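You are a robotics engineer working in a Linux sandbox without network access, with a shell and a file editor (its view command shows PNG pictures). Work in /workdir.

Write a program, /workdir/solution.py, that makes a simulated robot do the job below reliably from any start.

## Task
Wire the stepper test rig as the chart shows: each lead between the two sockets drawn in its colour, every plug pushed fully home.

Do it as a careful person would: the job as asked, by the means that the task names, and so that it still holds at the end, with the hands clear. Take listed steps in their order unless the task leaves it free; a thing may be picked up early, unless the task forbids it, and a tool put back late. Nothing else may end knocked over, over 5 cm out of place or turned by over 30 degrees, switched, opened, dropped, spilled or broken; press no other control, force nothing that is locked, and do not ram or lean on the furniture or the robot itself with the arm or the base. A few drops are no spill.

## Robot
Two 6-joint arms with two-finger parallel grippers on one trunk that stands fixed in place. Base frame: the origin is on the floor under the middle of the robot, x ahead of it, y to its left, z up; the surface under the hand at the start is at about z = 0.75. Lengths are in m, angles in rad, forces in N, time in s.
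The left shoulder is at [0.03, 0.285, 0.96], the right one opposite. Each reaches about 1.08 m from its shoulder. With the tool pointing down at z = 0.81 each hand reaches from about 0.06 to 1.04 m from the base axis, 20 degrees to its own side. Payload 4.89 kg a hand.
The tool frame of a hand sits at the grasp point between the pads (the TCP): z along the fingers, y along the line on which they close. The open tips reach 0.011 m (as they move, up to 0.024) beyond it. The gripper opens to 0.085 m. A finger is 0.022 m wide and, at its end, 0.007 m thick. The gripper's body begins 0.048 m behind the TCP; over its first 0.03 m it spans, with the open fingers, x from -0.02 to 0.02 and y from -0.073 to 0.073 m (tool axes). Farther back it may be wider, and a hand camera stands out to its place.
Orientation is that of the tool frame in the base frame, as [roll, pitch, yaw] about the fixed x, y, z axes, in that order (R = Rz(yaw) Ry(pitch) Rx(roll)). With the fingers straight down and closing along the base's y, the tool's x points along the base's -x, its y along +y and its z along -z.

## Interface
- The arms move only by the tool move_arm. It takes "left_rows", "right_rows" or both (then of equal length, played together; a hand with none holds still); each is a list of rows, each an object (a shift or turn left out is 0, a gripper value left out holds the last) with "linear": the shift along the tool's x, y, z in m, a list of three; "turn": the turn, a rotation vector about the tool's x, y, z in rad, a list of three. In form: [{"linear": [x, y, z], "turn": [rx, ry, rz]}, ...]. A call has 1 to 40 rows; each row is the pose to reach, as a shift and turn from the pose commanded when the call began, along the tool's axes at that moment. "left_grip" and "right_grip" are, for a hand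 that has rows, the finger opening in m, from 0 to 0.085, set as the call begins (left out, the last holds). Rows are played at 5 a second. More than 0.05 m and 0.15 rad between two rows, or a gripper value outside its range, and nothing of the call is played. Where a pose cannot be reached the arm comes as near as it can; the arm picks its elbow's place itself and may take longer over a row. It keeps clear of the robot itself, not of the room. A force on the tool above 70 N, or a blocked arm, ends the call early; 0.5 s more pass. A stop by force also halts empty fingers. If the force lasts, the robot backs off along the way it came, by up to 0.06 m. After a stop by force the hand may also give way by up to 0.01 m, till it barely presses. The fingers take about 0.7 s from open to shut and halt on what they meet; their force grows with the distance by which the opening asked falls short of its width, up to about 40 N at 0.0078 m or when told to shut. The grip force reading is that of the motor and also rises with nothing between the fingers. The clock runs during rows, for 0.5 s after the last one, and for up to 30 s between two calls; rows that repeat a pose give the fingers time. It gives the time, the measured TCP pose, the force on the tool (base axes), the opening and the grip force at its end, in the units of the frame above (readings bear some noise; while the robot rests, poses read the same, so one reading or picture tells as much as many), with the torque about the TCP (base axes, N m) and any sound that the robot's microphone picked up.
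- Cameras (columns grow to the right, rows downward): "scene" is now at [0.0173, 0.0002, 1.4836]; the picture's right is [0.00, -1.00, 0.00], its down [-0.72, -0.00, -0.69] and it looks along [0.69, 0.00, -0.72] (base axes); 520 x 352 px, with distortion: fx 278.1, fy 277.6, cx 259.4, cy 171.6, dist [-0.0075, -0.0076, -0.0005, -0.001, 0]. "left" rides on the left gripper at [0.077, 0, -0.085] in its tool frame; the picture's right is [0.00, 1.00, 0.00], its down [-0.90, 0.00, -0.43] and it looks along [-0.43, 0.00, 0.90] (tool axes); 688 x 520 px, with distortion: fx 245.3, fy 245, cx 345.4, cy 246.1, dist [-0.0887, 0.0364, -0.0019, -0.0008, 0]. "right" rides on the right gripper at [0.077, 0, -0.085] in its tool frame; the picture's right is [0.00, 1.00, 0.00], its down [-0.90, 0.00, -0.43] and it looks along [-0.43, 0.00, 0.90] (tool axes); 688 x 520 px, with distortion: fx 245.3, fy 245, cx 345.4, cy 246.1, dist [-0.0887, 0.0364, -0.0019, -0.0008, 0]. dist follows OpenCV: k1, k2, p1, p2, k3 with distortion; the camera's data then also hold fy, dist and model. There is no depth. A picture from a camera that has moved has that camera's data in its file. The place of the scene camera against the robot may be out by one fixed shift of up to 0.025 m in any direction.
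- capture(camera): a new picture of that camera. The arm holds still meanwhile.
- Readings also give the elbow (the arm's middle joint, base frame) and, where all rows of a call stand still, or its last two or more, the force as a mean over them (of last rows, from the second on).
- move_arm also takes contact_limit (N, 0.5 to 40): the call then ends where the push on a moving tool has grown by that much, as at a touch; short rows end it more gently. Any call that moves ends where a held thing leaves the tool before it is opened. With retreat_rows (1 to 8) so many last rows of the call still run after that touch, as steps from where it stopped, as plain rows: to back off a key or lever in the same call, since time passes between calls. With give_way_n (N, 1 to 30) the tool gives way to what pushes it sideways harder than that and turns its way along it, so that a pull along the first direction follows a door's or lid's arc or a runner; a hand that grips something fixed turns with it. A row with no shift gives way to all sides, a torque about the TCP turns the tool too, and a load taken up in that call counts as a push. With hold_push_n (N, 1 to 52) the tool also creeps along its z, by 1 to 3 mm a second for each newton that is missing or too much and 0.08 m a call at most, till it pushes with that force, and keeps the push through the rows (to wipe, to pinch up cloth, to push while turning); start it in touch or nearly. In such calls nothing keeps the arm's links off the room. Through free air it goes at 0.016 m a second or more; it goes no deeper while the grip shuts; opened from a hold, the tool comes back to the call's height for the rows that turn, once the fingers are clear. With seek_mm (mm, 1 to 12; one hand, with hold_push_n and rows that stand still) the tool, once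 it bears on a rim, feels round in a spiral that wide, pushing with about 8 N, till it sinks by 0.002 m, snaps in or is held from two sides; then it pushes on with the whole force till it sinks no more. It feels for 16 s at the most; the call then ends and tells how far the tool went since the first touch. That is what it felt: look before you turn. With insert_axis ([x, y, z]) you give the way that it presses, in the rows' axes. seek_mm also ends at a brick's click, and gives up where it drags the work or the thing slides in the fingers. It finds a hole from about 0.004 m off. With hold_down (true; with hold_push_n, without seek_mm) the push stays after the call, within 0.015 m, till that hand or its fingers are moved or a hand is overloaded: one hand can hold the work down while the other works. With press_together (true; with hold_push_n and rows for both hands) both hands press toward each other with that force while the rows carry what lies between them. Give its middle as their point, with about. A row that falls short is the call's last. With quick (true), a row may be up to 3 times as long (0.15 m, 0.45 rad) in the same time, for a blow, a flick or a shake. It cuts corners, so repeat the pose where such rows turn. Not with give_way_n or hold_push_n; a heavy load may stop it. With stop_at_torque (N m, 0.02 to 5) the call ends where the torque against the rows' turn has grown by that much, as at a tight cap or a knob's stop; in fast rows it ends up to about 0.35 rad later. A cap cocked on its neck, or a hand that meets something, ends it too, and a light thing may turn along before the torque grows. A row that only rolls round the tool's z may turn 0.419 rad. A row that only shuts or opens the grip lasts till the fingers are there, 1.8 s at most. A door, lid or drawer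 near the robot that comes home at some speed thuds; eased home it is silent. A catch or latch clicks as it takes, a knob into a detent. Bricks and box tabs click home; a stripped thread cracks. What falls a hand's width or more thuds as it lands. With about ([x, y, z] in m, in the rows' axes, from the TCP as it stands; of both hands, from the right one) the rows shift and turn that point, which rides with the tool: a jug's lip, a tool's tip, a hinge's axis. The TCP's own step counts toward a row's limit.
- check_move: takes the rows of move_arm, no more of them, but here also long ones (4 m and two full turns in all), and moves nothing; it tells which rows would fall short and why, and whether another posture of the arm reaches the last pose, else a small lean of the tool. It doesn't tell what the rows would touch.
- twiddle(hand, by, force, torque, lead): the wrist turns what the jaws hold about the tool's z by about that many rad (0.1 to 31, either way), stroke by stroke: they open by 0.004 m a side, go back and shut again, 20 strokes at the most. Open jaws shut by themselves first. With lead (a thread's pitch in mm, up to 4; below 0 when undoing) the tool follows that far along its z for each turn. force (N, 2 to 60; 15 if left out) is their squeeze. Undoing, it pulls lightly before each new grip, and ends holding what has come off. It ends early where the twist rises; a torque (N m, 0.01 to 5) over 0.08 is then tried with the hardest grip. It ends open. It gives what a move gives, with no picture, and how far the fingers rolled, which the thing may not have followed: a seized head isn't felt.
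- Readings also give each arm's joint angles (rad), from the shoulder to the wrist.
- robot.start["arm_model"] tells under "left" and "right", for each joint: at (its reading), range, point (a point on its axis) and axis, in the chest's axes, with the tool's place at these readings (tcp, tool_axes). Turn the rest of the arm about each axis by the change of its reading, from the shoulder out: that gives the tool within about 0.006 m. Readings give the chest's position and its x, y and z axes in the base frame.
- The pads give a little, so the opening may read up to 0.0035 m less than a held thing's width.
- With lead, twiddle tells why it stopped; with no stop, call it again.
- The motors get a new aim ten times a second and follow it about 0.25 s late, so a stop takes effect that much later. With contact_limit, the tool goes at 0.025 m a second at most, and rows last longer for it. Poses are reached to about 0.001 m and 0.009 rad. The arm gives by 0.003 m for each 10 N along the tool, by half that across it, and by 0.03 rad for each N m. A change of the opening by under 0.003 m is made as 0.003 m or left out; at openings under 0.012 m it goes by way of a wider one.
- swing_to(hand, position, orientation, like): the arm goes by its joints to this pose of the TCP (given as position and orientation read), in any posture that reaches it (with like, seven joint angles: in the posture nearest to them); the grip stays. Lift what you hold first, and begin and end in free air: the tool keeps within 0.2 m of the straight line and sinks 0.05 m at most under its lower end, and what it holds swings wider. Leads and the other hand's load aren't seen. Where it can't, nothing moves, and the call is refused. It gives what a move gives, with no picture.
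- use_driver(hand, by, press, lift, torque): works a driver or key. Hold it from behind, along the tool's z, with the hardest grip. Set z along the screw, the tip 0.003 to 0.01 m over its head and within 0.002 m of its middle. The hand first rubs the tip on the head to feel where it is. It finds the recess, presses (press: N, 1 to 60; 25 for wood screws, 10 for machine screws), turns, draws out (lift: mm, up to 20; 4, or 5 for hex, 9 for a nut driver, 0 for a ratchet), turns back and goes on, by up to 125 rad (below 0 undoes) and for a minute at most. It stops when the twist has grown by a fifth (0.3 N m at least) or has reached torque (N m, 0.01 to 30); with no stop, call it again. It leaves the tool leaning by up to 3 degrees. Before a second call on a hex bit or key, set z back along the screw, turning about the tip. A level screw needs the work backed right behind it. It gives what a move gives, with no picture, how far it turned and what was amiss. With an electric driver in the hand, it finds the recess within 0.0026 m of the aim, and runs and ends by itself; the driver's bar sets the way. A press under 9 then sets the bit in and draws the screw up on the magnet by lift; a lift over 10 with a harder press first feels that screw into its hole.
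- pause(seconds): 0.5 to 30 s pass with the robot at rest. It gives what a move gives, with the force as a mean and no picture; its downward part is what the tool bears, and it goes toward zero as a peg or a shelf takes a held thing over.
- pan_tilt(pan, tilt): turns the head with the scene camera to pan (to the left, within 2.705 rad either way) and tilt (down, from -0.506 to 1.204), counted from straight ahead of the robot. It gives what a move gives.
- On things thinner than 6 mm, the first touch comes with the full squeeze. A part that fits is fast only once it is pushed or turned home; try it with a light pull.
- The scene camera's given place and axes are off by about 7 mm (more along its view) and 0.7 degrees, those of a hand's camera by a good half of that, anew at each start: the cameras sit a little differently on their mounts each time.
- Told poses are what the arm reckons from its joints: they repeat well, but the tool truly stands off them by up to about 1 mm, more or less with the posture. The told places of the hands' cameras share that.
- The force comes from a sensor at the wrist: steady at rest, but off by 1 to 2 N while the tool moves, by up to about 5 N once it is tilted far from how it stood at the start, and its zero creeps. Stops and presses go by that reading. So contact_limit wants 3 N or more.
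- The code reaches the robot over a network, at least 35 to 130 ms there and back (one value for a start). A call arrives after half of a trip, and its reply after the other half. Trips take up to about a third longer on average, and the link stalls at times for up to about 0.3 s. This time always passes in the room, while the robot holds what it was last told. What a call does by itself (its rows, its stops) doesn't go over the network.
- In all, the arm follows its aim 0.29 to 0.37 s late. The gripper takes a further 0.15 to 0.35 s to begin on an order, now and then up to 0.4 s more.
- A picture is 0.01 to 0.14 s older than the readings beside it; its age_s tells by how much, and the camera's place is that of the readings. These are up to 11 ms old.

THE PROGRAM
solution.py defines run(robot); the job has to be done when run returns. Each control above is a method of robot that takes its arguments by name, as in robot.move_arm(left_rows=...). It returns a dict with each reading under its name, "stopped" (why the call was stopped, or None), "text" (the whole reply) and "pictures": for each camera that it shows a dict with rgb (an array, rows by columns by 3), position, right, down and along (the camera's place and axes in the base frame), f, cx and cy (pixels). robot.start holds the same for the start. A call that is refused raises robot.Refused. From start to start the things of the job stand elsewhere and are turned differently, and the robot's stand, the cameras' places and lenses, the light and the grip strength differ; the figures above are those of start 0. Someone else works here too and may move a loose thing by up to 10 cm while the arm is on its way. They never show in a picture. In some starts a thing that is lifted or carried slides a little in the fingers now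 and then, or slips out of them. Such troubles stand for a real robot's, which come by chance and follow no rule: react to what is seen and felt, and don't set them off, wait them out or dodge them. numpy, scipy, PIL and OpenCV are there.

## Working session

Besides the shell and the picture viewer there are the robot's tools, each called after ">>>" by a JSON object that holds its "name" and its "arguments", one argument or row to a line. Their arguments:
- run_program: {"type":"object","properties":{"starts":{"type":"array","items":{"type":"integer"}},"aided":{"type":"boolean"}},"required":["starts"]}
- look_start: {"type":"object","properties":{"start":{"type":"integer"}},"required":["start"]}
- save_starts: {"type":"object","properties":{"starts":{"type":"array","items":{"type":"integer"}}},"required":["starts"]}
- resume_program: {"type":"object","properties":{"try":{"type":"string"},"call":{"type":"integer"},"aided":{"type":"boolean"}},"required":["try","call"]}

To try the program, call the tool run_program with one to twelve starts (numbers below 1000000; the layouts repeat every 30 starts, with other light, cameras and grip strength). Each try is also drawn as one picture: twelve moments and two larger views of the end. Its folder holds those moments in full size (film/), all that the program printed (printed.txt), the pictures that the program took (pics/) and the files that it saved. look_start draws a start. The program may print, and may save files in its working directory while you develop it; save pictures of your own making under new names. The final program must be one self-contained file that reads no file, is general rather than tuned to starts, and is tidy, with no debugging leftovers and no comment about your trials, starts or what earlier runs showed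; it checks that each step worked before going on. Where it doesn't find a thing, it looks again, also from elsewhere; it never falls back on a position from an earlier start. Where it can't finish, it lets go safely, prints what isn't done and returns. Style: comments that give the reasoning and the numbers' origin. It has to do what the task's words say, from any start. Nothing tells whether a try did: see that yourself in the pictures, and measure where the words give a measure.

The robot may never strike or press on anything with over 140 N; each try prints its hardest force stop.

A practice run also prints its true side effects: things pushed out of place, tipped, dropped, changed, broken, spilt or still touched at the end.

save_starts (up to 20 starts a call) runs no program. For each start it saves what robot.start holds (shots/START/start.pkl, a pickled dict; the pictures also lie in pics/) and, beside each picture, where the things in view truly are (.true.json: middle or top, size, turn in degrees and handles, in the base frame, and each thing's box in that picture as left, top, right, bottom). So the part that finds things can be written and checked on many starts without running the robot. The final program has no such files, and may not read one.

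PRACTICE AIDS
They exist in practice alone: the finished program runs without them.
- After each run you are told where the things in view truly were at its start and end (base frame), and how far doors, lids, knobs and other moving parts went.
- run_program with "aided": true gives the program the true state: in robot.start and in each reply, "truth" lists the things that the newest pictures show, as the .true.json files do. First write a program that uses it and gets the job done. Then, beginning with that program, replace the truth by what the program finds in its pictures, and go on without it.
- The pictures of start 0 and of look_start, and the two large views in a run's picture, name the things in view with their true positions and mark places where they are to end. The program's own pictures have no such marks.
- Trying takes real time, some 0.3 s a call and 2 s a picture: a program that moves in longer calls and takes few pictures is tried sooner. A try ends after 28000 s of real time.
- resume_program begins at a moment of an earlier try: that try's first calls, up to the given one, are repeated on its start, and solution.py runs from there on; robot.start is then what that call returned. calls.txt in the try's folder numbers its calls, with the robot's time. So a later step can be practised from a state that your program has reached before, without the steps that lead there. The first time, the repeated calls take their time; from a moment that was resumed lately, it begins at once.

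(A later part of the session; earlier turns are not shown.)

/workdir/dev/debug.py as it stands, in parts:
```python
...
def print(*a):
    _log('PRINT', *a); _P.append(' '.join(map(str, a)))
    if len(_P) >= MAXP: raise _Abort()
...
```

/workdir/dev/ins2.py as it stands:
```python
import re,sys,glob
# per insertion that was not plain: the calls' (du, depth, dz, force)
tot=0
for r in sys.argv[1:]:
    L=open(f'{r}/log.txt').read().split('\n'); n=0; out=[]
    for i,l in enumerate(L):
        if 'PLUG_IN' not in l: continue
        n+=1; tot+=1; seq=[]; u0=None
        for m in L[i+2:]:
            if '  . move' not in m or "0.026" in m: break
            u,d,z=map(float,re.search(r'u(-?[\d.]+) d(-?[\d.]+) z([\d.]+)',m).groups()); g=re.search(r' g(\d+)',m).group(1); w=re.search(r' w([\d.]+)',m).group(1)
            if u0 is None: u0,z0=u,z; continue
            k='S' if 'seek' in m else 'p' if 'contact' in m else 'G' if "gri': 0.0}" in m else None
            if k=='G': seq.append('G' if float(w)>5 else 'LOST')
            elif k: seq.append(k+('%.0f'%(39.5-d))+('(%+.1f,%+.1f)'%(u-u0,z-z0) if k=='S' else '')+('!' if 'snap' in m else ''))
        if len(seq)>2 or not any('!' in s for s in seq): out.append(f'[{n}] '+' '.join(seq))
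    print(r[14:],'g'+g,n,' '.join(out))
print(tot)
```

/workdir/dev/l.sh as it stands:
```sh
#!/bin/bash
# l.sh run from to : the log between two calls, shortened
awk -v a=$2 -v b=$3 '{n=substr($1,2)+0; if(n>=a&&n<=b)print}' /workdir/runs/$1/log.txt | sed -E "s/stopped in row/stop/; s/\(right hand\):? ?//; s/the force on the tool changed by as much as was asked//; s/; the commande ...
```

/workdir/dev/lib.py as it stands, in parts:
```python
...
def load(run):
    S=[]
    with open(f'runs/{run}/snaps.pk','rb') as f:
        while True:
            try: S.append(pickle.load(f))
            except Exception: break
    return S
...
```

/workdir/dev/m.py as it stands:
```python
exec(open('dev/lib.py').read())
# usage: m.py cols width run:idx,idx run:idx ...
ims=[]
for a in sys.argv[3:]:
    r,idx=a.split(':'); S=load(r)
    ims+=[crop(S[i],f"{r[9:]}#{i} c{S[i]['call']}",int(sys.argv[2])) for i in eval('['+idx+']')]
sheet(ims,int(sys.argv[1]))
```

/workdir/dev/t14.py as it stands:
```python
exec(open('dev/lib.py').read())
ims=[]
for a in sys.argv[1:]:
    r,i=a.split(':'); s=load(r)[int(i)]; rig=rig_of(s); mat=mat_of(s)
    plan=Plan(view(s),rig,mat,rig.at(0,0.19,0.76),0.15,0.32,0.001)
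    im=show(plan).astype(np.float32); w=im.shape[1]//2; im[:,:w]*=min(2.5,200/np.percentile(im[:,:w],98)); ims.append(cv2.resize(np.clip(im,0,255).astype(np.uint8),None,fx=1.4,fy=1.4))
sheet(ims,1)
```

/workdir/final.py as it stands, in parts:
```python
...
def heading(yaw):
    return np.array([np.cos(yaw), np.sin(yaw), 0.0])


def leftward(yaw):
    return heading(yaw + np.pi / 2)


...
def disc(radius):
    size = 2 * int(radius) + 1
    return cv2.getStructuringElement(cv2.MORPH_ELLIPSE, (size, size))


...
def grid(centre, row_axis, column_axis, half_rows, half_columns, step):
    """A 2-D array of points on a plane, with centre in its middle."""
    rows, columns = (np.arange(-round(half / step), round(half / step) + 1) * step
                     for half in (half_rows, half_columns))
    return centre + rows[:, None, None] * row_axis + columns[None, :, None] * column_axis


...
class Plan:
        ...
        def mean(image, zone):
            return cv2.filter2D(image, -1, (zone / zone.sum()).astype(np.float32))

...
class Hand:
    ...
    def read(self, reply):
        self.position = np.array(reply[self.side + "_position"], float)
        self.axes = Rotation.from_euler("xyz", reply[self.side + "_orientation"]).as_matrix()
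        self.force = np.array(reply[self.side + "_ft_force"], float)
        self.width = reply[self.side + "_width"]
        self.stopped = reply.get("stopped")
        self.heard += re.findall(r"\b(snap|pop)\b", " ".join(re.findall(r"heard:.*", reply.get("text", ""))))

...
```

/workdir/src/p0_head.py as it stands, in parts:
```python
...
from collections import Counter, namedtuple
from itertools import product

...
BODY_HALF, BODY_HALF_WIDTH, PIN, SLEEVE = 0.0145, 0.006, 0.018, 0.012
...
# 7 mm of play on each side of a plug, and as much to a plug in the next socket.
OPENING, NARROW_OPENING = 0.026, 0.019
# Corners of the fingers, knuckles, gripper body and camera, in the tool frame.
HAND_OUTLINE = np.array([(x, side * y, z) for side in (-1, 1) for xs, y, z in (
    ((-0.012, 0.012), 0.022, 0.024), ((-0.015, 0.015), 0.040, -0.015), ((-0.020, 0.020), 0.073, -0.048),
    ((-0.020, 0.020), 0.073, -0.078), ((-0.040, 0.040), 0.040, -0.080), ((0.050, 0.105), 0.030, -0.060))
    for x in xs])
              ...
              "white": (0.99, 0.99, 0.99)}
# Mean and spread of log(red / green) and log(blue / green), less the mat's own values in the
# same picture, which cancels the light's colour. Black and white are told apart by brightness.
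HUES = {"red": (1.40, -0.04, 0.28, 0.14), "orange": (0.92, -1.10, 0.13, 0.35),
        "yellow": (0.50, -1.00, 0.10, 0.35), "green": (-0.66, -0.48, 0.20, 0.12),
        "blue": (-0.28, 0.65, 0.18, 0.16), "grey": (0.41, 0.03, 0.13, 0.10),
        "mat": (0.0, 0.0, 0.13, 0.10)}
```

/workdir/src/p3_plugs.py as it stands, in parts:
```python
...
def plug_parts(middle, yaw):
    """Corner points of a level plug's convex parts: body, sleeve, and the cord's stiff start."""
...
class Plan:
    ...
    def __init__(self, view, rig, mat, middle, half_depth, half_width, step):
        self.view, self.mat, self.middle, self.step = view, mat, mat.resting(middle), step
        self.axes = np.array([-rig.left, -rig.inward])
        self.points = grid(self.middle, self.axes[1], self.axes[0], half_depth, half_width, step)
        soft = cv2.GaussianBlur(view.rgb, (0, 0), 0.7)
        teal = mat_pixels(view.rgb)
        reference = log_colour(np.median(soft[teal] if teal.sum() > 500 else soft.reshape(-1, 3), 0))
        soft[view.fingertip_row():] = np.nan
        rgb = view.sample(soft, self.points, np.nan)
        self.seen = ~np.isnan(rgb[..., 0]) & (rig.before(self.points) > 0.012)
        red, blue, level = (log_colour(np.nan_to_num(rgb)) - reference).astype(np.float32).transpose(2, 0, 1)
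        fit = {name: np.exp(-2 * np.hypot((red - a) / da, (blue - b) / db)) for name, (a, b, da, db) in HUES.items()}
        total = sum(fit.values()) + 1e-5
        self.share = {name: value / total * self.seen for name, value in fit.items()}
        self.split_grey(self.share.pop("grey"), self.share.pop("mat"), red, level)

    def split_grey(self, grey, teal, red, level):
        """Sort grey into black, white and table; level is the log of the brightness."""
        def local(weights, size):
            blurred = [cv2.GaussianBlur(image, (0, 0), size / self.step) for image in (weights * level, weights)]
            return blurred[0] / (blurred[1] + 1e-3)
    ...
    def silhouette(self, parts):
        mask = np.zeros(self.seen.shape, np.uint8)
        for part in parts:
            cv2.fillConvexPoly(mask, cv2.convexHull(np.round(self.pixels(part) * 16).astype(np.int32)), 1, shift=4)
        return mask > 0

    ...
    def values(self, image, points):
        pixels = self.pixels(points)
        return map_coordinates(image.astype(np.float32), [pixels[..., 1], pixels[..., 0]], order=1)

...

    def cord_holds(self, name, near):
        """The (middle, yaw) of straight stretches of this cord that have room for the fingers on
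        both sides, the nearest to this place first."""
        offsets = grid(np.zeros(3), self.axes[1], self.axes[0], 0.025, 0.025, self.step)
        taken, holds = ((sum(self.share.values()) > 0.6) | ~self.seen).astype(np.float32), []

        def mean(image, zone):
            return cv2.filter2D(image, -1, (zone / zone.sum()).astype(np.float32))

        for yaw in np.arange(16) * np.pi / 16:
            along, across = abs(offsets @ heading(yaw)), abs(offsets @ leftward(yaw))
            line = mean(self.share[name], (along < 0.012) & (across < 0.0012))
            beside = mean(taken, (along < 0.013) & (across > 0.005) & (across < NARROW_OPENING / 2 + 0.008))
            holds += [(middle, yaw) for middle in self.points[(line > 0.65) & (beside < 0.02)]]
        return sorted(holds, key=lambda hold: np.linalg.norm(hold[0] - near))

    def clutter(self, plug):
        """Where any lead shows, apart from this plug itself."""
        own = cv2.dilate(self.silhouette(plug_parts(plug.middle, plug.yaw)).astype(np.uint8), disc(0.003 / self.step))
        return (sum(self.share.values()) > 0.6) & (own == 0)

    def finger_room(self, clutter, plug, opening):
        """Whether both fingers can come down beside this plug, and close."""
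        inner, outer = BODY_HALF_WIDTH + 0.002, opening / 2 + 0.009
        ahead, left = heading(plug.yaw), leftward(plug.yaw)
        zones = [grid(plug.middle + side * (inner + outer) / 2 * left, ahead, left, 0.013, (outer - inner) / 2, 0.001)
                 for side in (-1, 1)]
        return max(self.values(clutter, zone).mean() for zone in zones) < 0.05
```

View /workdir/v/a.png

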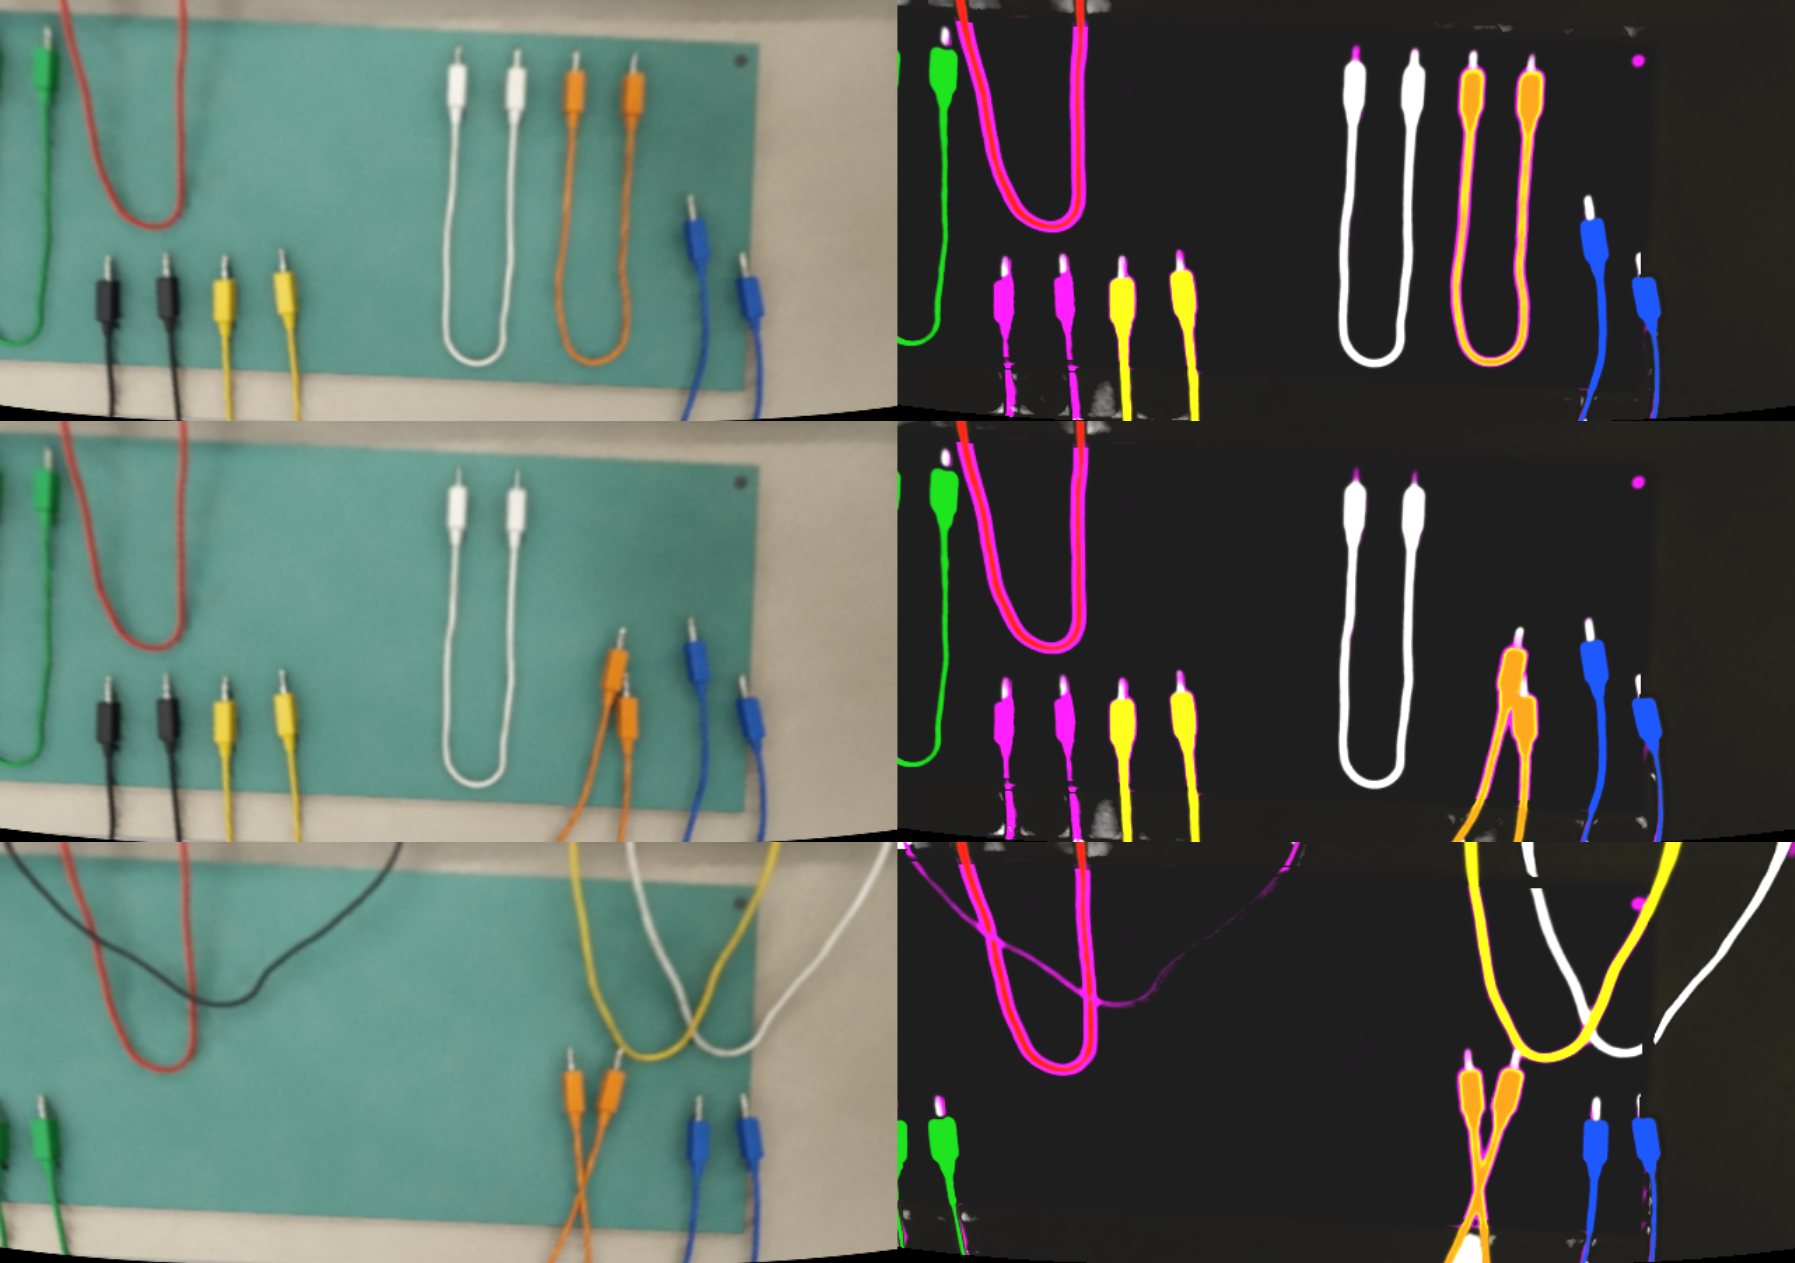

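```bash
cd /workdir; dev/l.sh 012_start34 20 110 170 | head -90; python3 - <<'E'
import pickle
s=pickle.load(open('shots/1/start.pkl','rb'))
print(s['arm_model']['right']['range'])
E
```

```text
c20 1 {g: 0.026} u0.3 d134.6 z1026.9 F [0.1 0.6 1.1] w26.5 g0 
c21   pic 9
c21 order () -> (red,white,yellow,black,orange,blue,green)
c21 WIRE (red)
c22 1 {g: 0.026} u-0.6 d135.8 z1025.8 F [-1.   0.6  0.4] w26.5 g0 
c23   pic 10
c23 next_move (red) -> (black,([u180 d80],2deg,0.60),[u180 d175],[u138 d83])
c24 6  u180.9 d59.3 z856.5 F [-1.7  2.   1.3] w26.5 g0 
c25   pic 11
c26 2 {g: 0.026} u179.9 d89.8 z803.0 F [-1.2  1.5  1.6] w26.5 g0 
c27 1 {cl: 6} u180.6 d89.6 z783.1 F [-1.7  1.7  1.2] w26.5 g0 
c28 1 {g: 0.0} u180.7 d89.6 z783.2 F [-1.8  1.8  1.6] w11.9 g28 
c28 pick tilt 15 [ 6.9 21.1]
c28 LAY_DOWN ([u180 d175])
c29 7  u179.8 d182.4 z795.0 F [-0.3  1.7  1.9] w11.9 g28 
c30 1 {cl: 6} u179.6 d181.6 z783.1 F [-0.9  1.5  2.6] w11.9 g28 
c31 1 {g: 0.026} u179.7 d181.6 z783.1 F [-1.1  1.3  1. ] w25.8 g0 
c32 3  u179.4 d199.6 z850.8 F [-1.6  1.8  1.1] w25.8 g0 
c33 6 {g: 0.026} u0.1 d134.8 z1025.2 F [-0.5  0.6  0.5] w25.8 g0 
c34   pic 12
c34 next_move (red) -> (black,([u138 d86],-1deg,0.60),[u138 d255],[u180 d171])
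c35 6  u136.9 d60.4 z854.3 F [-1.7  1.9  1.8] w25.8 g0 
c36   pic 13
c37 2 {g: 0.026} u139.0 d94.7 z803.7 F [-1.3  1.3  1.9] w25.8 g0 
c38 1 {cl: 6} u138.5 d94.8 z783.1 F [-2.   2.5  0.7] w25.8 g0 
c39 1 {g: 0.0} u138.5 d94.8 z783.1 F [-2.   2.4  0.8] w11.9 g28 
c39 pick tilt 15 [ 6.9 21.1]
c39 LAY_DOWN ([u138 d255])
c40 13  u137.8 d261.8 z795.6 F [-1.2  1.8  0.4] w11.9 g28 
c41 1 {cl: 6} u138.5 d261.8 z783.2 F [-1.3  1.4  1.8] w11.9 g28 
c42 1 {g: 0.026} u138.5 d261.8 z783.2 F [-1.5  1.9  1.6] w25.8 g0 
c43 3  u138.5 d280.0 z850.5 F [-1.8  2.4  1. ] w25.8 g0 
c44 6 {g: 0.026} u-0.5 d135.3 z1026.3 F [-0.5  0.6  0. ] w25.8 g0 
c45   pic 14
c45 next_move (red) -> (black,([u178 d174],9deg,0.67),[u178 d255],[u135 d254])
c46 6  u178.1 d145.3 z855.5 F [-2.   1.   1.6] w25.8 g0 
c47   pic 15
c48 2 {g: 0.026} u178.7 d180.6 z803.8 F [-1.8  1.9  1.7] w25.8 g0 
c49 1 {cl: 6} u177.9 d180.8 z783.0 F [-2.4  1.5  1.1] w25.8 g0 
c50 1 {g: 0.0} u177.9 d181.2 z783.1 F [-2.7  2.2  1.6] w11.9 g28 
c50 pick tilt 15 [ 6.7 21. ]
c50 LAY_DOWN ([u178 d255])
c51 7  u178.2 d261.8 z794.2 F [-1.8  1.9  1. ] w11.9 g28 
c52 1 {cl: 6} u178.5 d261.6 z783.3 F [-2.1  1.8  0.6] w11.9 g28 
c53 1 {g: 0.026} u178.5 d261.6 z783.3 F [-1.9  2.   0.2] w25.8 g0 
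c54 3  u178.0 d280.5 z850.8 F [-1.5  1.9  0.6] w25.8 g0 
c55 7 {g: 0.026} u0.5 d134.7 z1027.2 F [-1.2  0.2 -0.4] w25.8 g0 
c56   pic 16
c56 next_move (red) -> (green,([u261 d79],-1deg,0.82),[u261 d171],[u221 d81])
c57 8  u260.4 d59.7 z854.9 F [-1.4  1.5  0.7] w25.8 g0 
c58   pic 17
c59 2 {g: 0.026} u265.0 d85.7 z803.5 F [-1.6  1.6  1.1] w25.8 g0 
c60 1 {cl: 6} u263.9 d85.4 z782.8 F [-1.7  1.8  0.1] w25.8 g0 
c61 1 {g: 0.0} u263.9 d85.4 z782.9 F [-2.   1.9  0.9] w11.9 g28 
c61 pick tilt 15 [ 6.7 20.8]
c61 LAY_DOWN ([u261 d171])
c62 7  u260.6 d177.3 z794.5 F [-1.1  1.9  1.1] w11.9 g28 
c63 1 {cl: 6} u260.4 d178.2 z783.1 F [-2.   1.2  1.9] w11.9 g28 
c64 1 {g: 0.026} u260.4 d178.3 z783.1 F [-1.9  1.2  0.8] w25.8 g0 
c65 3  u260.0 d196.2 z850.7 F [-1.6  0.7  0.7] w25.8 g0 
c66 8 {g: 0.026} u1.0 d134.6 z1026.0 F [-1.5  1.  -0.1] w25.8 g0 
c67   pic 18
c67 next_move (red) -> (green,([u221 d84],-2deg,0.88),[u221 d254],[u259 d170])
c68 7  u220.8 d60.8 z854.7 F [-2.4  1.3  1.4] w25.8 g0 
c69   pic 19
c70 3 {g: 0.026} u222.6 d91.1 z803.4 F [-1.2  2.2  0.5] w25.8 g0 
c71 1 {cl: 6} u223.0 d91.3 z783.1 F [-1.6  1.5  0.9] w25.8 g0 
c72 1 {g: 0.0} u223.0 d91.3 z783.2 F [-2.2  1.1  1.6] w11.9 g28 
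c72 pick tilt 15 [ 6.8 21.1]
c72 LAY_DOWN ([u221 d254])
c73 12  u221.8 d261.1 z795.4 F [-1.3  1.2  1.6] w11.9 g27 
c74 1 {cl: 6} u221.5 d260.8 z783.2 F [-1.5  1.9  2.3] w11.9 g28 
c75 1 {g: 0.026} u221.4 d260.7 z783.2 F [-1.8  1.9  1.2] w25.8 g0 
c76 3  u222.0 d278.2 z850.8 F [-0.9  1.8  0.7] w25.8 g0 
c77 8 {g: 0.026} u0.1 d136.2 z1027.3 F [-1.3  0.9 -0.5] w25.8 g0 
c78   pic 20
c78 next_move (red) -> (green,([u260 d171],-15deg,0.84),[u260 d252],[u214 d252])
c79 7  u259.1 d141.5 z853.9 F [-2.1  1.6  0.5] w25.8 g0 
c80   pic 21
c81 4 {g: 0.026} u263.6 d177.0 z803.3 F [-2.2  1.2  1.4] w25.8 g0 
c82 1 {cl: 6} u263.6 d177.9 z783.0 F [-0.7  1.3  1.2] w25.8 g0 
c83 1 {g: 0.0} u263.6 d177.9 z783.2 F [-0.8  1.7  2. ] w11.9 g27 
c83 pick tilt 15 [ 7.3 21. ]
c83 LAY_DOWN ([u260 d252])
c84 7  u259.5 d258.7 z795.1 F [-2.1  1.8  1.1] w11.9 g28 
c85 1 {cl: 6} u259.5 d258.7 z783.4 F [-1.5  1.4  1.8] w11.9 g28 
c86 1 {g: 0.026} u259.5 d258.7 z783.4 F [-1.6  1.4  0.5] w25.8 g0 
c87 3  u260.2 d277.2 z850.7 F [-1.4  1.3  0.9] w25.8 g0 
c88 8 {g: 0.026} u-0.2 d134.4 z1025.3 F [-0.2  0.1  0. ] w25.8 g0 
c89   pic 22
[[-2.96706, 2.96706], [-1.65806, 1.95477], [0.0, 0.0], [0.03491, 2.86234], [-1.15192, 4.76475], [-2.96706, 2.96706], [-3.05433, 3.05433]]
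```

```bash
cd /workdir; python3 dev/ins2.py runs/012_*; cat dev/x_reach.py | head -50
```

```text
31 g40 14 [5] p2 S9(+0.2,+1.5) G p14 G p19! [7] p4 S14(-1.5,+1.3) G p19! [11] p2 S12(+0.1,+1.3) G p17! [12] p3 S12(+0.4,+2.6) G p21!
32 g32 14 [1] p2 S13(-1.3,+1.0) G p20! [4] p4 S15(-1.5,+1.8) G p20! [5] p3 S13(+0.0,+2.3) G p15 G p20! [8] p2 S12(+2.2,+2.0) G p17 G p19!
33 g30 14 [1] p0 S13(-3.0,+1.1) G p18! [5] p2 S12(-0.6,+1.7) G p17! [10] p0 S11(+0.0,+0.8) G p17!
34 g28 14 [4] p0 S12(+0.2,+1.7) G p17! [8] p1 S12(-0.7,+2.2) G p18! [12] p0 S12(+0.5,+1.6) G p17!
35 g37 14 [4] p3 S13(+0.6,+1.5) G p19! [6] p2 S13(+0.2,+1.2) G p19! [8] p2 S12(-0.8,+0.8) G p18! [11] p2 S13(+0.3,+1.7) G p18! [12] p2 S12(-0.5,+2.3) G p18!
41 g27 8 [3] p2 S14(+0.4,+1.5) G p19! [6] p10 p12 G p17!
43 g32 15 [3] p9 p12 G p17! [4] p0 S12(-0.3,+2.1) G p17! [6] p2 S12(+0.5,+1.4) G p18! [11] p4 S10(-1.9,+3.0) LOST [13] p4 S16(-0.4,+1.6) G p20!
47 g44 14 [8] p1 S12(-1.7,+1.9) G p17! [11] p4 S14(+0.3,+0.6) G p19!
49 g25 14 [1] p0 S9(-0.5,+1.9) G p13 G p18! [8] p1 S11(-0.8,+1.5) G p17!
50 g41 14 [1] p0 S11(+2.4,+1.6) G p17! [2] p8 p15 G p20! [3] p1 S13(-0.5,+1.5) G p18! [5] p4 S14(-1.5,+1.7) G p20! [6] p-0 S11(+0.2,+1.7) G p17! [7] p0 S12(-1.0,+1.3) G p17! [8] p12 p14 G p22! [13] p-0 S12(-0.7,+1.5) G p17!
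52 g28 15 [1] p1 S12(-0.3,+2.0) G p18! [3] p2 S14(+1.7,+1.4) G p19! [5] p1 S7(+0.4,+3.3) [7] p2 S11(-1.0,+1.0) G p13 G p18! [10] p1 S12(+0.3,+1.4) G p18! [15] p6 S17(+0.4,+1.1) G p22!
54 g24 14 [2] p11 p15 G p20! [3] p2 S13(+0.6,+2.4) G p18! [5] p8 p12 G p17! [6] p0 S11(+0.7,+1.3) G p17! [8] p0 S11(-0.1,+1.3) G p17! [12] p0 S11(-0.7,+0.5) G p17!
164

def run(robot):
    import builtins
    h = Hand(robot, 'right'); out = open('reach.txt', 'w')
    Hand(robot, "left").travel((np.array([0.40, 0.62, 1.12]), tool_axes(0, 0)))
    h.travel((np.array([0.6, -0.15, 0.95]), tool_axes(0, 0)))
    def probe(tilt, yaw, y, z, xs):
        A = tool_axes(np.radians(yaw), np.radians(tilt))
        rows = [{"linear": ((np.array([x, y, z]) - h.position) @ h.axes).tolist(), "turn": Rotation.from_matrix(h.axes.T @ A).as_rotvec().tolist()} for x in xs]
        r = robot.check_move(right_rows=rows); m = re.search(r'short: row (\d+)', r['text'])
        if m:
            x = xs[int(m.group(1)) - 1]; w = np.array([x, y, z]) - 0.242 * A[:, 2] - [0.06, -0.42, 0.96]
            out.write(f'{tilt} {yaw} {y} {z} x={x:.3f} wrist {np.linalg.norm(w[:2]):.3f} {re.search(r"[(]row.*?;", r["text"]).group(0)}\n')
        else: out.write(f'{tilt} {yaw} {y} {z} all\n')
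    for tilt, yaw, y, z in ((15, 0, 0.2, 0.82), (15, 0, 0.2, 0.86), (15, 0, 0.2, 0.95), (25, 0, 0.2, 0.82), (15, 0, 0.1, 0.82), (0, 0, 0.2, 0.82), (15, 0, 0.25, 0.82), (15, -80, 0.15, 0.79), (15, 80, 0.15, 0.79), (25, 0, 0.25, 0.86)):
        probe(tilt, yaw, y, z, np.arange(0.68, 0.875, 0.005))
    for tilt, yaw, y, z in ((15, 0, -0.42, 0.783), (15, 0, -0.42, 0.85), (15, 0, -0.42, 0.98), (0, 0, -0.42, 0.783), (0, 0, -0.42, 0.85), (0, 0, -0.42, 0.98), (-15, 0, -0.42, 0.783), (-15, 0, -0.42, 0.98), (0, 90, -0.42, 0.783), (0, -90, -0.42, 0.783),
                            (0, 120, -0.42, 0.783), (0, -120, -0.42, 0.783), (0, 120, 0.1, 0.783), (0, -120, 0.1, 0.783), (0, 120, -0.55, 0.783), (0, -120, -0.55, 0.783), (-10, 0, -0.1, 0.783), (15, 0, -0.1, 0.783), (15, 0, 0.0, 0.783), (15, 0, 0.1, 0.783)):
        probe(tilt, yaw, y, z, np.arange(0.42, 0.225, -0.005))
    builtins.print('done')
```

```bash
cd /workdir; cat > dev/ins3.py <<'E'
import re,sys,glob,numpy as np
np.set_printoptions(precision=1,suppress=True,linewidth=200)
rows=[]
for r in sys.argv[1:]:
    L=open(f'{r}/log.txt').read().split('\n')
    yaw=np.radians(float(re.search(r'rig \[.*?\] (-?[\d.]+)',''.join(L)).group(1))); rz=float(re.search(r'rig \[(.*?)\]',''.join(L)).group(1).split()[2])
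    R=np.array([[np.cos(yaw),np.sin(yaw),0],[-np.sin(yaw),np.cos(yaw),0],[0,0,1]])
    o=[]
    for i,l in enumerate(L):
        if 'PLUG_IN' not in l: continue
        sock=int(re.search(r'\((\d+)',l).group(1)); seq=[]
        pk=L[i-1]; tilt=int(re.search(r'tilt (-?\d+)',pk).group(1)); above=float(re.search(r'\[(.*?)\]',pk).group(1).split()[1])
        mv=[m for m in L[:i] if 'next_move' in m][-1]; pyaw=int(re.search(r'(-?\d+)deg',mv).group(1))
        for m in L[i+2:]:
            if '  . move' not in m: break
            u,d,z=map(float,re.search(r'u(-?[\d.]+) d(-?[\d.]+) z([\d.]+)',m).groups()); F=R@np.array(re.search(r'F \[(.*?)\]',m).group(1).split(),float)
            seq.append((u,d,z,F,'seek' in m,'snap' in m,'0.026' in m))
            if '0.026' in m: break
        plain=not any(s[4] for s in seq)
        F0=seq[0][3]
        o.append((plain,sock,tilt,pyaw,above,seq[0][2]-800-above,39.5-seq[1][1],seq[1][2]-seq[0][2],*(seq[1][3]-F0),seq[-2][2]-seq[0][2],*(seq[-2][3]-F0)))
    o=np.array(o,float); rows.append(o)
    print(r[9:],'rigz %.1f'%(rz*1000),'seek %d'%(1-o[:,0]).sum(),'plain means',o[o[:,0]>0,4:].mean(0),'| seek',o[o[:,0]==0,4:11].mean(0))
o=np.vstack(rows)
for n,c,bins in (('sock',1,[0,2,4,7,10,14]),('tilt',2,[0,12,17,30]),('|yaw|',3,[0,20,50,120]),('aimz',5,[-2,-.3,0,.3,2])):
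    v=abs(o[:,c]) if c==3 else o[:,c]
    print(n,[(a,b,int(((v>=a)&(v<b)).sum()),round(float(1-o[(v>=a)&(v<b),0].mean()),2)) for a,b in zip(bins,bins[1:])])
E
python3 dev/ins3.py runs/012_* 2>&1 | grep -v Warn
```

```text
  print(n,[(a,b,int(((v>=a)&(v<b)).sum()),round(float(1-o[(v>=a)&(v<b),0].mean()),2)) for a,b in zip(bins,bins[1:])])
  ret = ret.dtype.type(ret / rcount)
start31 rigz 799.2 seek 4 plain means [21.3  0.  10.   0.1 -3.5  0.3  0.8 -0.   0.1  0.4 -0.2] | seek [21.2 -0.2  2.7  0.1  0.2 -0.4  0.4]
start32 rigz 800.5 seek 4 plain means [21.1 -0.1  9.9  0.2 -3.7 -0.   0.1  0.1  0.1  0.1 -0.7] | seek [21.2 -0.4  2.9  0.2  0.5  0.4  0.3]
start33 rigz 798.2 seek 3 plain means [21.2 -0.1  9.5 -0.  -4.5  0.1  0.7 -0.1  0.5  0.5 -0.8] | seek [21.  -0.2  0.8  0.   0.1 -0.1  0.2]
start34 rigz 798.9 seek 3 plain means [21.4  0.1  9.6  0.  -5.1  0.4  0.8 -0.1 -1.3 -0.  -0.8] | seek [20.9 -0.6  0.5  0.2 -0.1  0.   0. ]
start35 rigz 799.8 seek 5 plain means [21.1  0.1 10.1  0.1 -3.3 -0.4  0.8  0.2 -0.8 -0.3 -0.4] | seek [21.3 -0.2  2.   0.   0.2 -0.1 -0.2]
start41 rigz 798.7 seek 1 plain means [21.3 -0.2  9.5  0.3 -2.9  0.1  0.8  0.3 -1.2 -0.4 -0.7] | seek [21.  -0.4  2.3 -0.1 -0.1  0.1  0.1]
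start43 rigz 798.6 seek 4 plain means [21.2  0.   9.5 -0.3 -3.7 -0.1  0.2 -0.2 -0.1  0.6 -0.5] | seek [21.  -0.8  2.5  0.2 -0.2 -0.1  0.2]
start47 rigz 800.5 seek 2 plain means [21.1 -0.3 10.   0.2 -3.5 -0.2  0.6  0.3 -0.5  0.3 -0.2] | seek [21.4 -0.2  2.5  0.4  0.2 -0.5 -0.3]
start49 rigz 798.6 seek 2 plain means [21.  -0.   9.6 -0.1 -4.2 -0.1  0.1 -0.2 -0.7 -0.2 -0.7] | seek [20.4  0.   0.8 -0.  -0.  -0.2  0. ]
start50 rigz 798.2 seek 6 plain means [21.1  0.   9.4  0.3 -4.1 -0.1  0.7 -0.  -1.1 -0.4 -0.4] | seek [21.2 -0.3  0.9 -0.1 -0.5 -0.2  0.4]
start52 rigz 799.4 seek 6 plain means [21.3 -0.1 10.   0.1 -3.1  0.1  0.3 -0.1 -0.8 -0.3 -0.6] | seek [21.1 -0.3  2.1  0.1  0.   0.4 -0. ]
start54 rigz 799.2 seek 4 plain means [21.   0.   9.9 -0.2 -3.1 -0.1  0.  -0.3 -0.3  0.1 -0.2] | seek [21.2 -0.2  0.6  0.   0.4 -0.  -0.3]
sock [(0, 2, 24, 0.5), (2, 4, 23, 0.04), (4, 7, 34, 0.18), (7, 10, 35, 0.29), (10, 14, 48, 0.31)]
tilt [(0, 12, 8, 0.38), (12, 17, 156, 0.26), (17, 30, 0, nan)]
|yaw| [(0, 20, 63, 0.32), (20, 50, 20, 0.2), (50, 120, 81, 0.25)]
aimz [(-2, -0.3, 60, 0.43), (-0.3, 0, 34, 0.12), (0, 0.3, 42, 0.21), (0.3, 2, 28, 0.18)]
```

```bash
cd /workdir; dev/l.sh 012_start43 368 392 260; echo; dev/l.sh 012_start52 254 268 260
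```

```text
c368 13  u-105.5 d260.3 z794.3 F [-0.2 -0.3 -0.5] w12.0 g32 
c369 1 {cl: 6} u-104.9 d259.6 z783.0 F [-0.5 -0.1 -0.8] w12.0 g32 
c370 1 {g: 0.026} u-104.8 d259.8 z783.0 F [-0.6 -0.4 -0.5] w26.0 g0 
c371 3  u-104.4 d254.3 z852.9 F [-0.5  0.6 -0.9] w26.0 g0 
c372 6 {g: 0.026} u0.5 d134.1 z1026.0 F [-0.1 -0.2 -0.3] w26.0 g0 
c373   pic 66
c373 loose_plugs (blue) -> (([u-106 d254],22deg,0.90),([u-300 d237],9deg,0.90))
c373 next_move (blue) -> (blue,([u-300 d237],9deg,0.90),10,[u-106 d254])
c374 8  u-299.6 d207.2 z854.7 F [-1.3  0.1  0.9] w26.0 g0 
c375   pic 67
c376 2 {g: 0.026} u-301.9 d244.6 z803.3 F [-0.7 -1.1  1.1] w26.0 g0 
c377 1 {cl: 6} u-300.6 d245.3 z783.2 F [-1.1 -0.5  1.1] w26.0 g0 
c378 1 {g: 0.0} u-300.7 d245.4 z783.4 F [-1.2 -0.3  2. ] w12.0 g31 
c378 pick tilt 10 [ 7.  21.2]
c378 PLUG_IN (10,[u-106 d254])
c379 15  u-172.9 d50.0 z821.6 F [-0.9 -0.5  1.1] w12.3 g31 
c380 1  u-173.2 d45.4 z820.1 F [-1.1 -0.6  0.6] w12.3 g32 
c381 5 {cl: 9} u-173.6 d35.4 z820.1 F [-1.  -0.2  1.1] w12.0 g32 stop 5 
c382 2 {hold_push: 11, seek_mm: 5} u-175.1 d29.1 z823.1 F [-2.6 -0.1  0.5] w12.0 g32 stop 2 it sank and bears again, or is held from two sides
c383 1 {g: 0.019} u-175.1 d29.1 z823.1 F [-1.  -0.4  0.5] w18.8 g0 
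c384 1  u-175.4 d29.2 z821.1 F [-1.1  0.   0.4] w18.8 g0 
c385 1 {g: 0.0} u-175.4 d29.2 z821.1 F [-1.3  0.   0.5] w0.0 g26 
c385 PRINT blue lead: the plug is not in the fingers
c386 1 {g: 0.026} u-175.3 d29.2 z821.1 F [-1.4  0.   0.9] w26.0 g0 
c387 3  u-175.6 d39.9 z889.8 F [-0.4 -0.1  0.3] w26.0 g0 
c388 6 {g: 0.026} u0.4 d134.8 z1026.2 F [-0.1 -0.1  0. ] w26.0 g0 
c389   pic 68
c390 3 {g: 0.026} u0.1 d135.3 z936.2 F [-0.1  0.1 -0.4] w26.0 g0 
c391   pic 69
c392 5 {g: 0.026} u200.4 d135.3 z935.5 F [-0.3 -0.2 -0.1] w26.0 g0 

c254   pic 49
c255 2 {g: 0.026} u-138.3 d190.8 z802.9 F [-0.3  0.   1.5] w26.0 g0 
c256 1 {cl: 6} u-137.1 d191.1 z783.0 F [-0.1  0.9  1.4] w26.0 g0 
c257 1 {g: 0.0} u-137.0 d191.1 z783.2 F [0.  0.9 1.4] w12.0 g29 
c257 pick tilt 15 [ 7. 21.]
c257 PLUG_IN (11,[u-15 d254])
c258 17  u-212.2 d49.7 z821.5 F [-0.3  0.6  1.7] w12.0 g28 
c259 1  u-211.1 d45.6 z820.7 F [-0.5  0.3  1.7] w12.0 g28 
c260 5 {cl: 9} u-211.4 d38.5 z820.7 F [-2.5  0.6  0.9] w12.0 g28 stop 5 
c261 2 {hold_push: 11, seek_mm: 5} u-210.7 d32.9 z824.0 F [-1.7 -1.4  0.2] w12.0 g28 stop 2 it sank and bears again, or is held from two sides
c262 2  u-210.5 d49.3 z824.4 F [0.2 0.5 1.3] w12.0 g28 
c262 LAY_DOWN ([u-201 d135])
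c263 7  u-200.7 d142.2 z794.4 F [0.1 0.4 1.5] w12.0 g28 
c264 1 {cl: 6} u-200.7 d142.3 z783.4 F [-0.5  0.6  1.7] w12.0 g28 
c265 1 {g: 0.026} u-200.8 d142.4 z783.3 F [-0.5  0.4  1.8] w26.0 g0 
c266 3  u-200.5 d160.1 z850.6 F [-0.2  0.5  1.1] w26.0 g0 
c266 PRINT yellow lead: the plug did not snap into MOTOR 2
c267 1 {g: 0.026} u-200.5 d160.0 z850.6 F [-0.2  0.3  1. ] w26.0 g0 
c268 3  u-201.1 d178.0 z919.2 F [-0.1  0.7  1. ] w26.0 g0 
```

```bash
cd /workdir; dev/l.sh 012_start32 0 34 200 | cut -c1-150; python3 dev/m.py 3 600 012_start32:0,1,2,3,4,5
```

```text
c1 0  [ 0.4721 -0.4039  1.0979] F [-0.3 -0.5 -0.5] w85.1 g0 
c2 10  [ 0.8463 -0.2567  1.1514] F [ 1.5 -0.2  1.3] w85.1 g0 
c3   pic 0
c4 7  [ 0.7103 -0.2595  0.9132] F [1.1 1.4 1.9] w85.1 g0 
c5   pic 1
c6 5  [ 0.7059 -0.325   0.9354] F [-0.2  0.7  1. ] w85.1 g0 
c7   pic 2
c8 9  [ 0.7094 -0.2827  0.9349] F [0.5 0.9 0.6] w85.1 g0 
c9   pic 3
c10 5  [ 0.7348 -0.1545  0.9398] F [ 0.1 -0.6  0.9] w85.1 g0 
c11   pic 4
c12 5  [ 0.7172 -0.0245  0.9358] F [ 0.7 -1.1  0.8] w85.1 g0 
c13   pic 5
c14 9  [0.7196 0.0162 0.9347] F [1.3 0.4 0.5] w85.1 g0 
c15   pic 6
c16 7  [ 0.6859 -0.2577  0.9298] F [1.4 0.3 0.8] w85.1 g0 
c17   pic 7
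c18 5  [ 0.6933 -0.4497  0.9348] F [ 1.1 -0.5  0.6] w85.1 g0 
c19   pic 8
c20 9  [ 0.697  -0.4102  0.9356] F [1.  0.5 0.9] w85.1 g0 
c21   pic 9
c22 5  [ 0.7304 -0.2809  0.9398] F [ 0.2 -0.2  1. ] w85.1 g0 
c23   pic 10
c24 5  [ 0.7181 -0.1516  0.9352] F [0.4 0.1 1.1] w85.1 g0 
c25   pic 11
c26 9  [ 0.7223 -0.1101  0.9356] F [0.9 0.3 0.5] w85.1 g0 
c27   pic 12
c28 6  u23.1 d94.5 z1016.0 F [-0.2  0.1 -0.2] w85.1 g0 
c29   pic 13
c30 2 {g: 0.026} u0.9 d134.6 z1026.1 F [0.7 0.5 0.3] w25.5 g0 
c31   pic 14
c31 rig [ 0.7387 -0.2891  0.8005] -4.11 mat [ 0.5605 -0.2701  0.756 ] 0.1 mount [ 0.1 -1.7 -0.2 -3.1 -5.7 -1.1] {black: (0, 5), red: (1, 2), orange: (
c32 1 {g: 0.026} u-0.4 d134.7 z1026.4 F [0.4 0.7 0.4] w25.5 g0 
c33   pic 15
c33 order () -> (red,white,yellow,black,orange,blue,green)
c33 WIRE (red)
c34 1 {g: 0.026} u-0.3 d135.0 z1025.4 F [ 0.4 -0.2  0.6] w25.5 g0 
```

View /workdir/v/a.png

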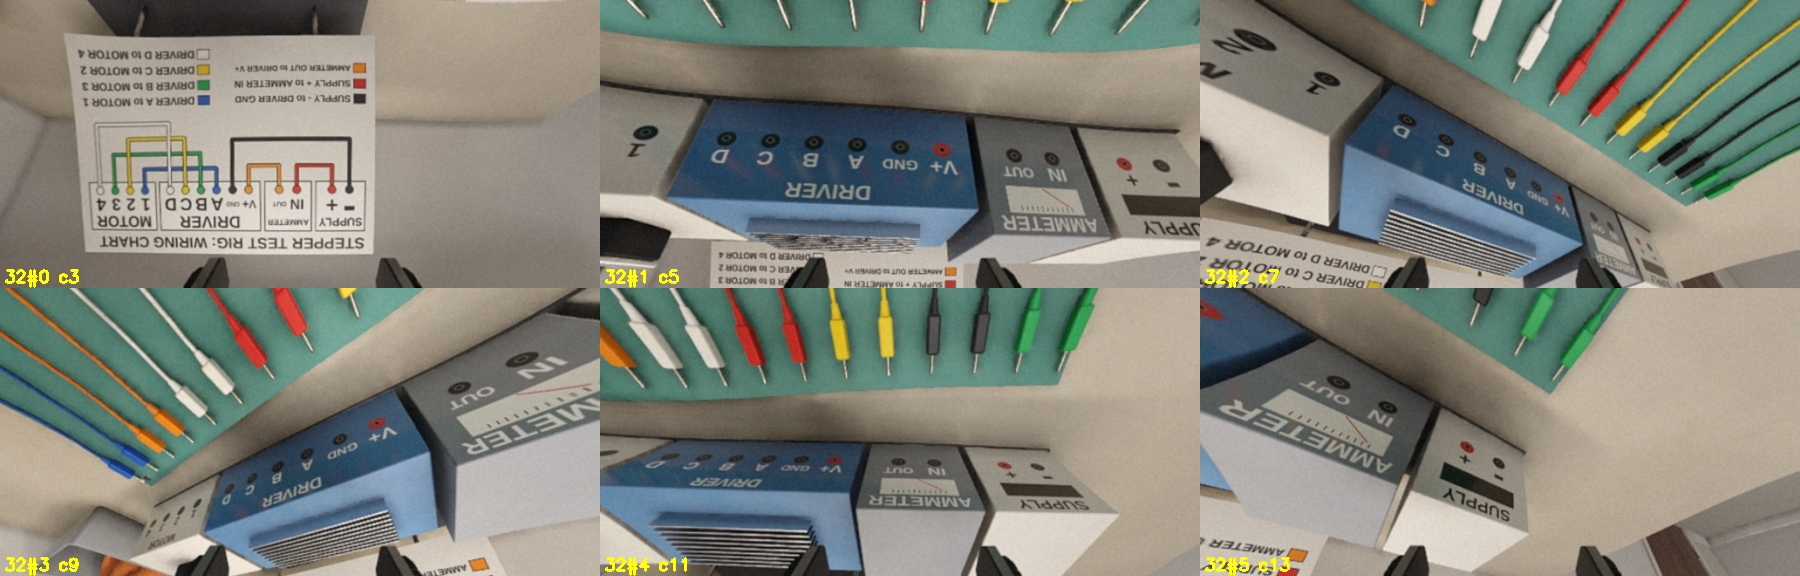

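```bash
cd /workdir; cp -r src src_v2; python3 - <<'E'
import re
def sub(f,a,b,n=1):
    s=open(f).read(); assert s.count(a)>=1,(f,a); assert n!=1 or s.count(a)==1,(f,a,s.count(a)); open(f,'w').write(s.replace(a,b))
h='src/p0_head.py'
s=open(h).read(); i=s.index('# Mean and spread of log(red')
s=s[:i]+'''# Mean and spread of log(red / green) and log(blue / green), less the mat's own values in the
# same picture, which cancels the light's colour. Black and white are told apart by brightness.
# Blur mixes a thin cord with the ground, so the warm colours have a second, paler entry.
HUES = {"red": ((1.40, -0.04, 0.28, 0.14), (0.90, -0.02, 0.16, 0.10)),
        "orange": ((0.92, -1.10, 0.13, 0.35), (0.72, -0.45, 0.12, 0.16)),
        "yellow": ((0.50, -1.00, 0.10, 0.35), (0.41, -0.55, 0.08, 0.16)),
        "green": ((-0.66, -0.48, 0.20, 0.12),), "blue": ((-0.28, 0.65, 0.18, 0.16),),
        "grey": ((0.41, 0.03, 0.13, 0.10),), "mat": ((0.0, 0.0, 0.13, 0.10),)}
# The hues that a lead's blurred rim passes through on the way to the mat's.
RIMS = {"red": ("black", "white"), "orange": ("yellow", "black", "white"), "yellow": ("black", "white")}


'''
open(h,'w').write(s)
sub(h,'''OPENING, NARROW_OPENING = 0.026, 0.019
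''','''OPENING, NARROW_OPENING = 0.026, 0.019
# How far from a plug's axis a finger may come down, in order of choice. It is 22 mm wide, and
# flares to 11 mm thick at the height of a neighbouring plug's top.
FINGER_GAPS, FINGER_WIDTH, FINGER_THICKNESS = (0.013, 0.0095, 0.008), 0.022, 0.011
''')
p='src/p3_plugs.py'
sub(p,'''        fit = {name: np.exp(-2 * np.hypot((red - a) / da, (blue - b) / db)) for name, (a, b, da, db) in HUES.items()}
''','''        fit = {name: np.max([np.exp(-2 * np.hypot((red - a) / da, (blue - b) / db)) for a, b, da, db in hues], 0)
               for name, hues in HUES.items()}
''')
sub(p,'''self.share.pop("mat"), red, level)

''','''self.share.pop("mat"), red, level)
        for name, rims in RIMS.items():
            for rim in rims:
                self.share[rim] *= 1 - cv2.dilate(self.share[name], disc(0.003 / step))

''')
s=open(p).read(); i=s.index('    def cord_holds(')
s=s[:i]+'''    def cord_holds(self, name, near):
        """The (middle, yaw) of straight stretches of this cord, the best first: those near to
        this place and with room for the fingers on both sides."""
        offsets = grid(np.zeros(3), self.axes[1], self.axes[0], 0.025, 0.025, self.step)
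        taken, holds = ((sum(self.share.values()) > 0.6) | ~self.seen).astype(np.float32), []
        distance = np.linalg.norm((self.points - near)[..., :2], axis=2)

        def mean(image, zone):
            return cv2.filter2D(image, -1, (zone / zone.sum()).astype(np.float32))

        for yaw in np.arange(16) * np.pi / 16:
            along, across = abs(offsets @ heading(yaw)), abs(offsets @ leftward(yaw))
            along = along < FINGER_WIDTH / 2 + 0.002
            straight = mean(self.share[name], along & (across < 0.0012)) > 0.65
            beside = mean(taken, along & (across > 0.005) & (across < NARROW_OPENING / 2 + 0.008))
            # Another cord under one finger covers a sixth of that ground, and costs 0.1 m.
            holds += zip((distance + 0.6 * beside)[straight], self.points[straight], repeat(yaw))
        return [hold[1:] for hold in sorted(holds, key=lambda hold: hold[0])]

    def finger_gaps(self, plug):
        """How far from this plug's axis the left and the right finger are to come down so that
        they meet no other lead, or as little of one as may be; and whether both are clear."""
        own = cv2.dilate(self.silhouette(plug_parts(plug.middle, plug.yaw)).astype(np.uint8), disc(0.003 / self.step))
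        clutter = (sum(self.share.values()) > 0.6) & (own == 0)
        ahead, left = heading(plug.yaw), leftward(plug.yaw)

        def is_clear(side, gap):
            half = (gap + FINGER_THICKNESS + 0.001 - BODY_HALF_WIDTH) / 2
            ground = grid(plug.middle + side * (BODY_HALF_WIDTH + half) * left, ahead, left,
                          FINGER_WIDTH / 2 + 0.002, half, 0.001)
            return self.values(clutter, ground).mean() < 0.02

        gaps = [next((gap for gap in FINGER_GAPS if is_clear(side, gap)), None) for side in (1, -1)]
        return [gap or FINGER_GAPS[-1] for gap in gaps], None not in gaps


'''
open(p,'w').write(s)
sub(h,'from itertools import product','from itertools import product, repeat')
E
python3 dev/t14.py 012_start41:30 012_start31:40 012_start43:66
```

```text
(no output)
```

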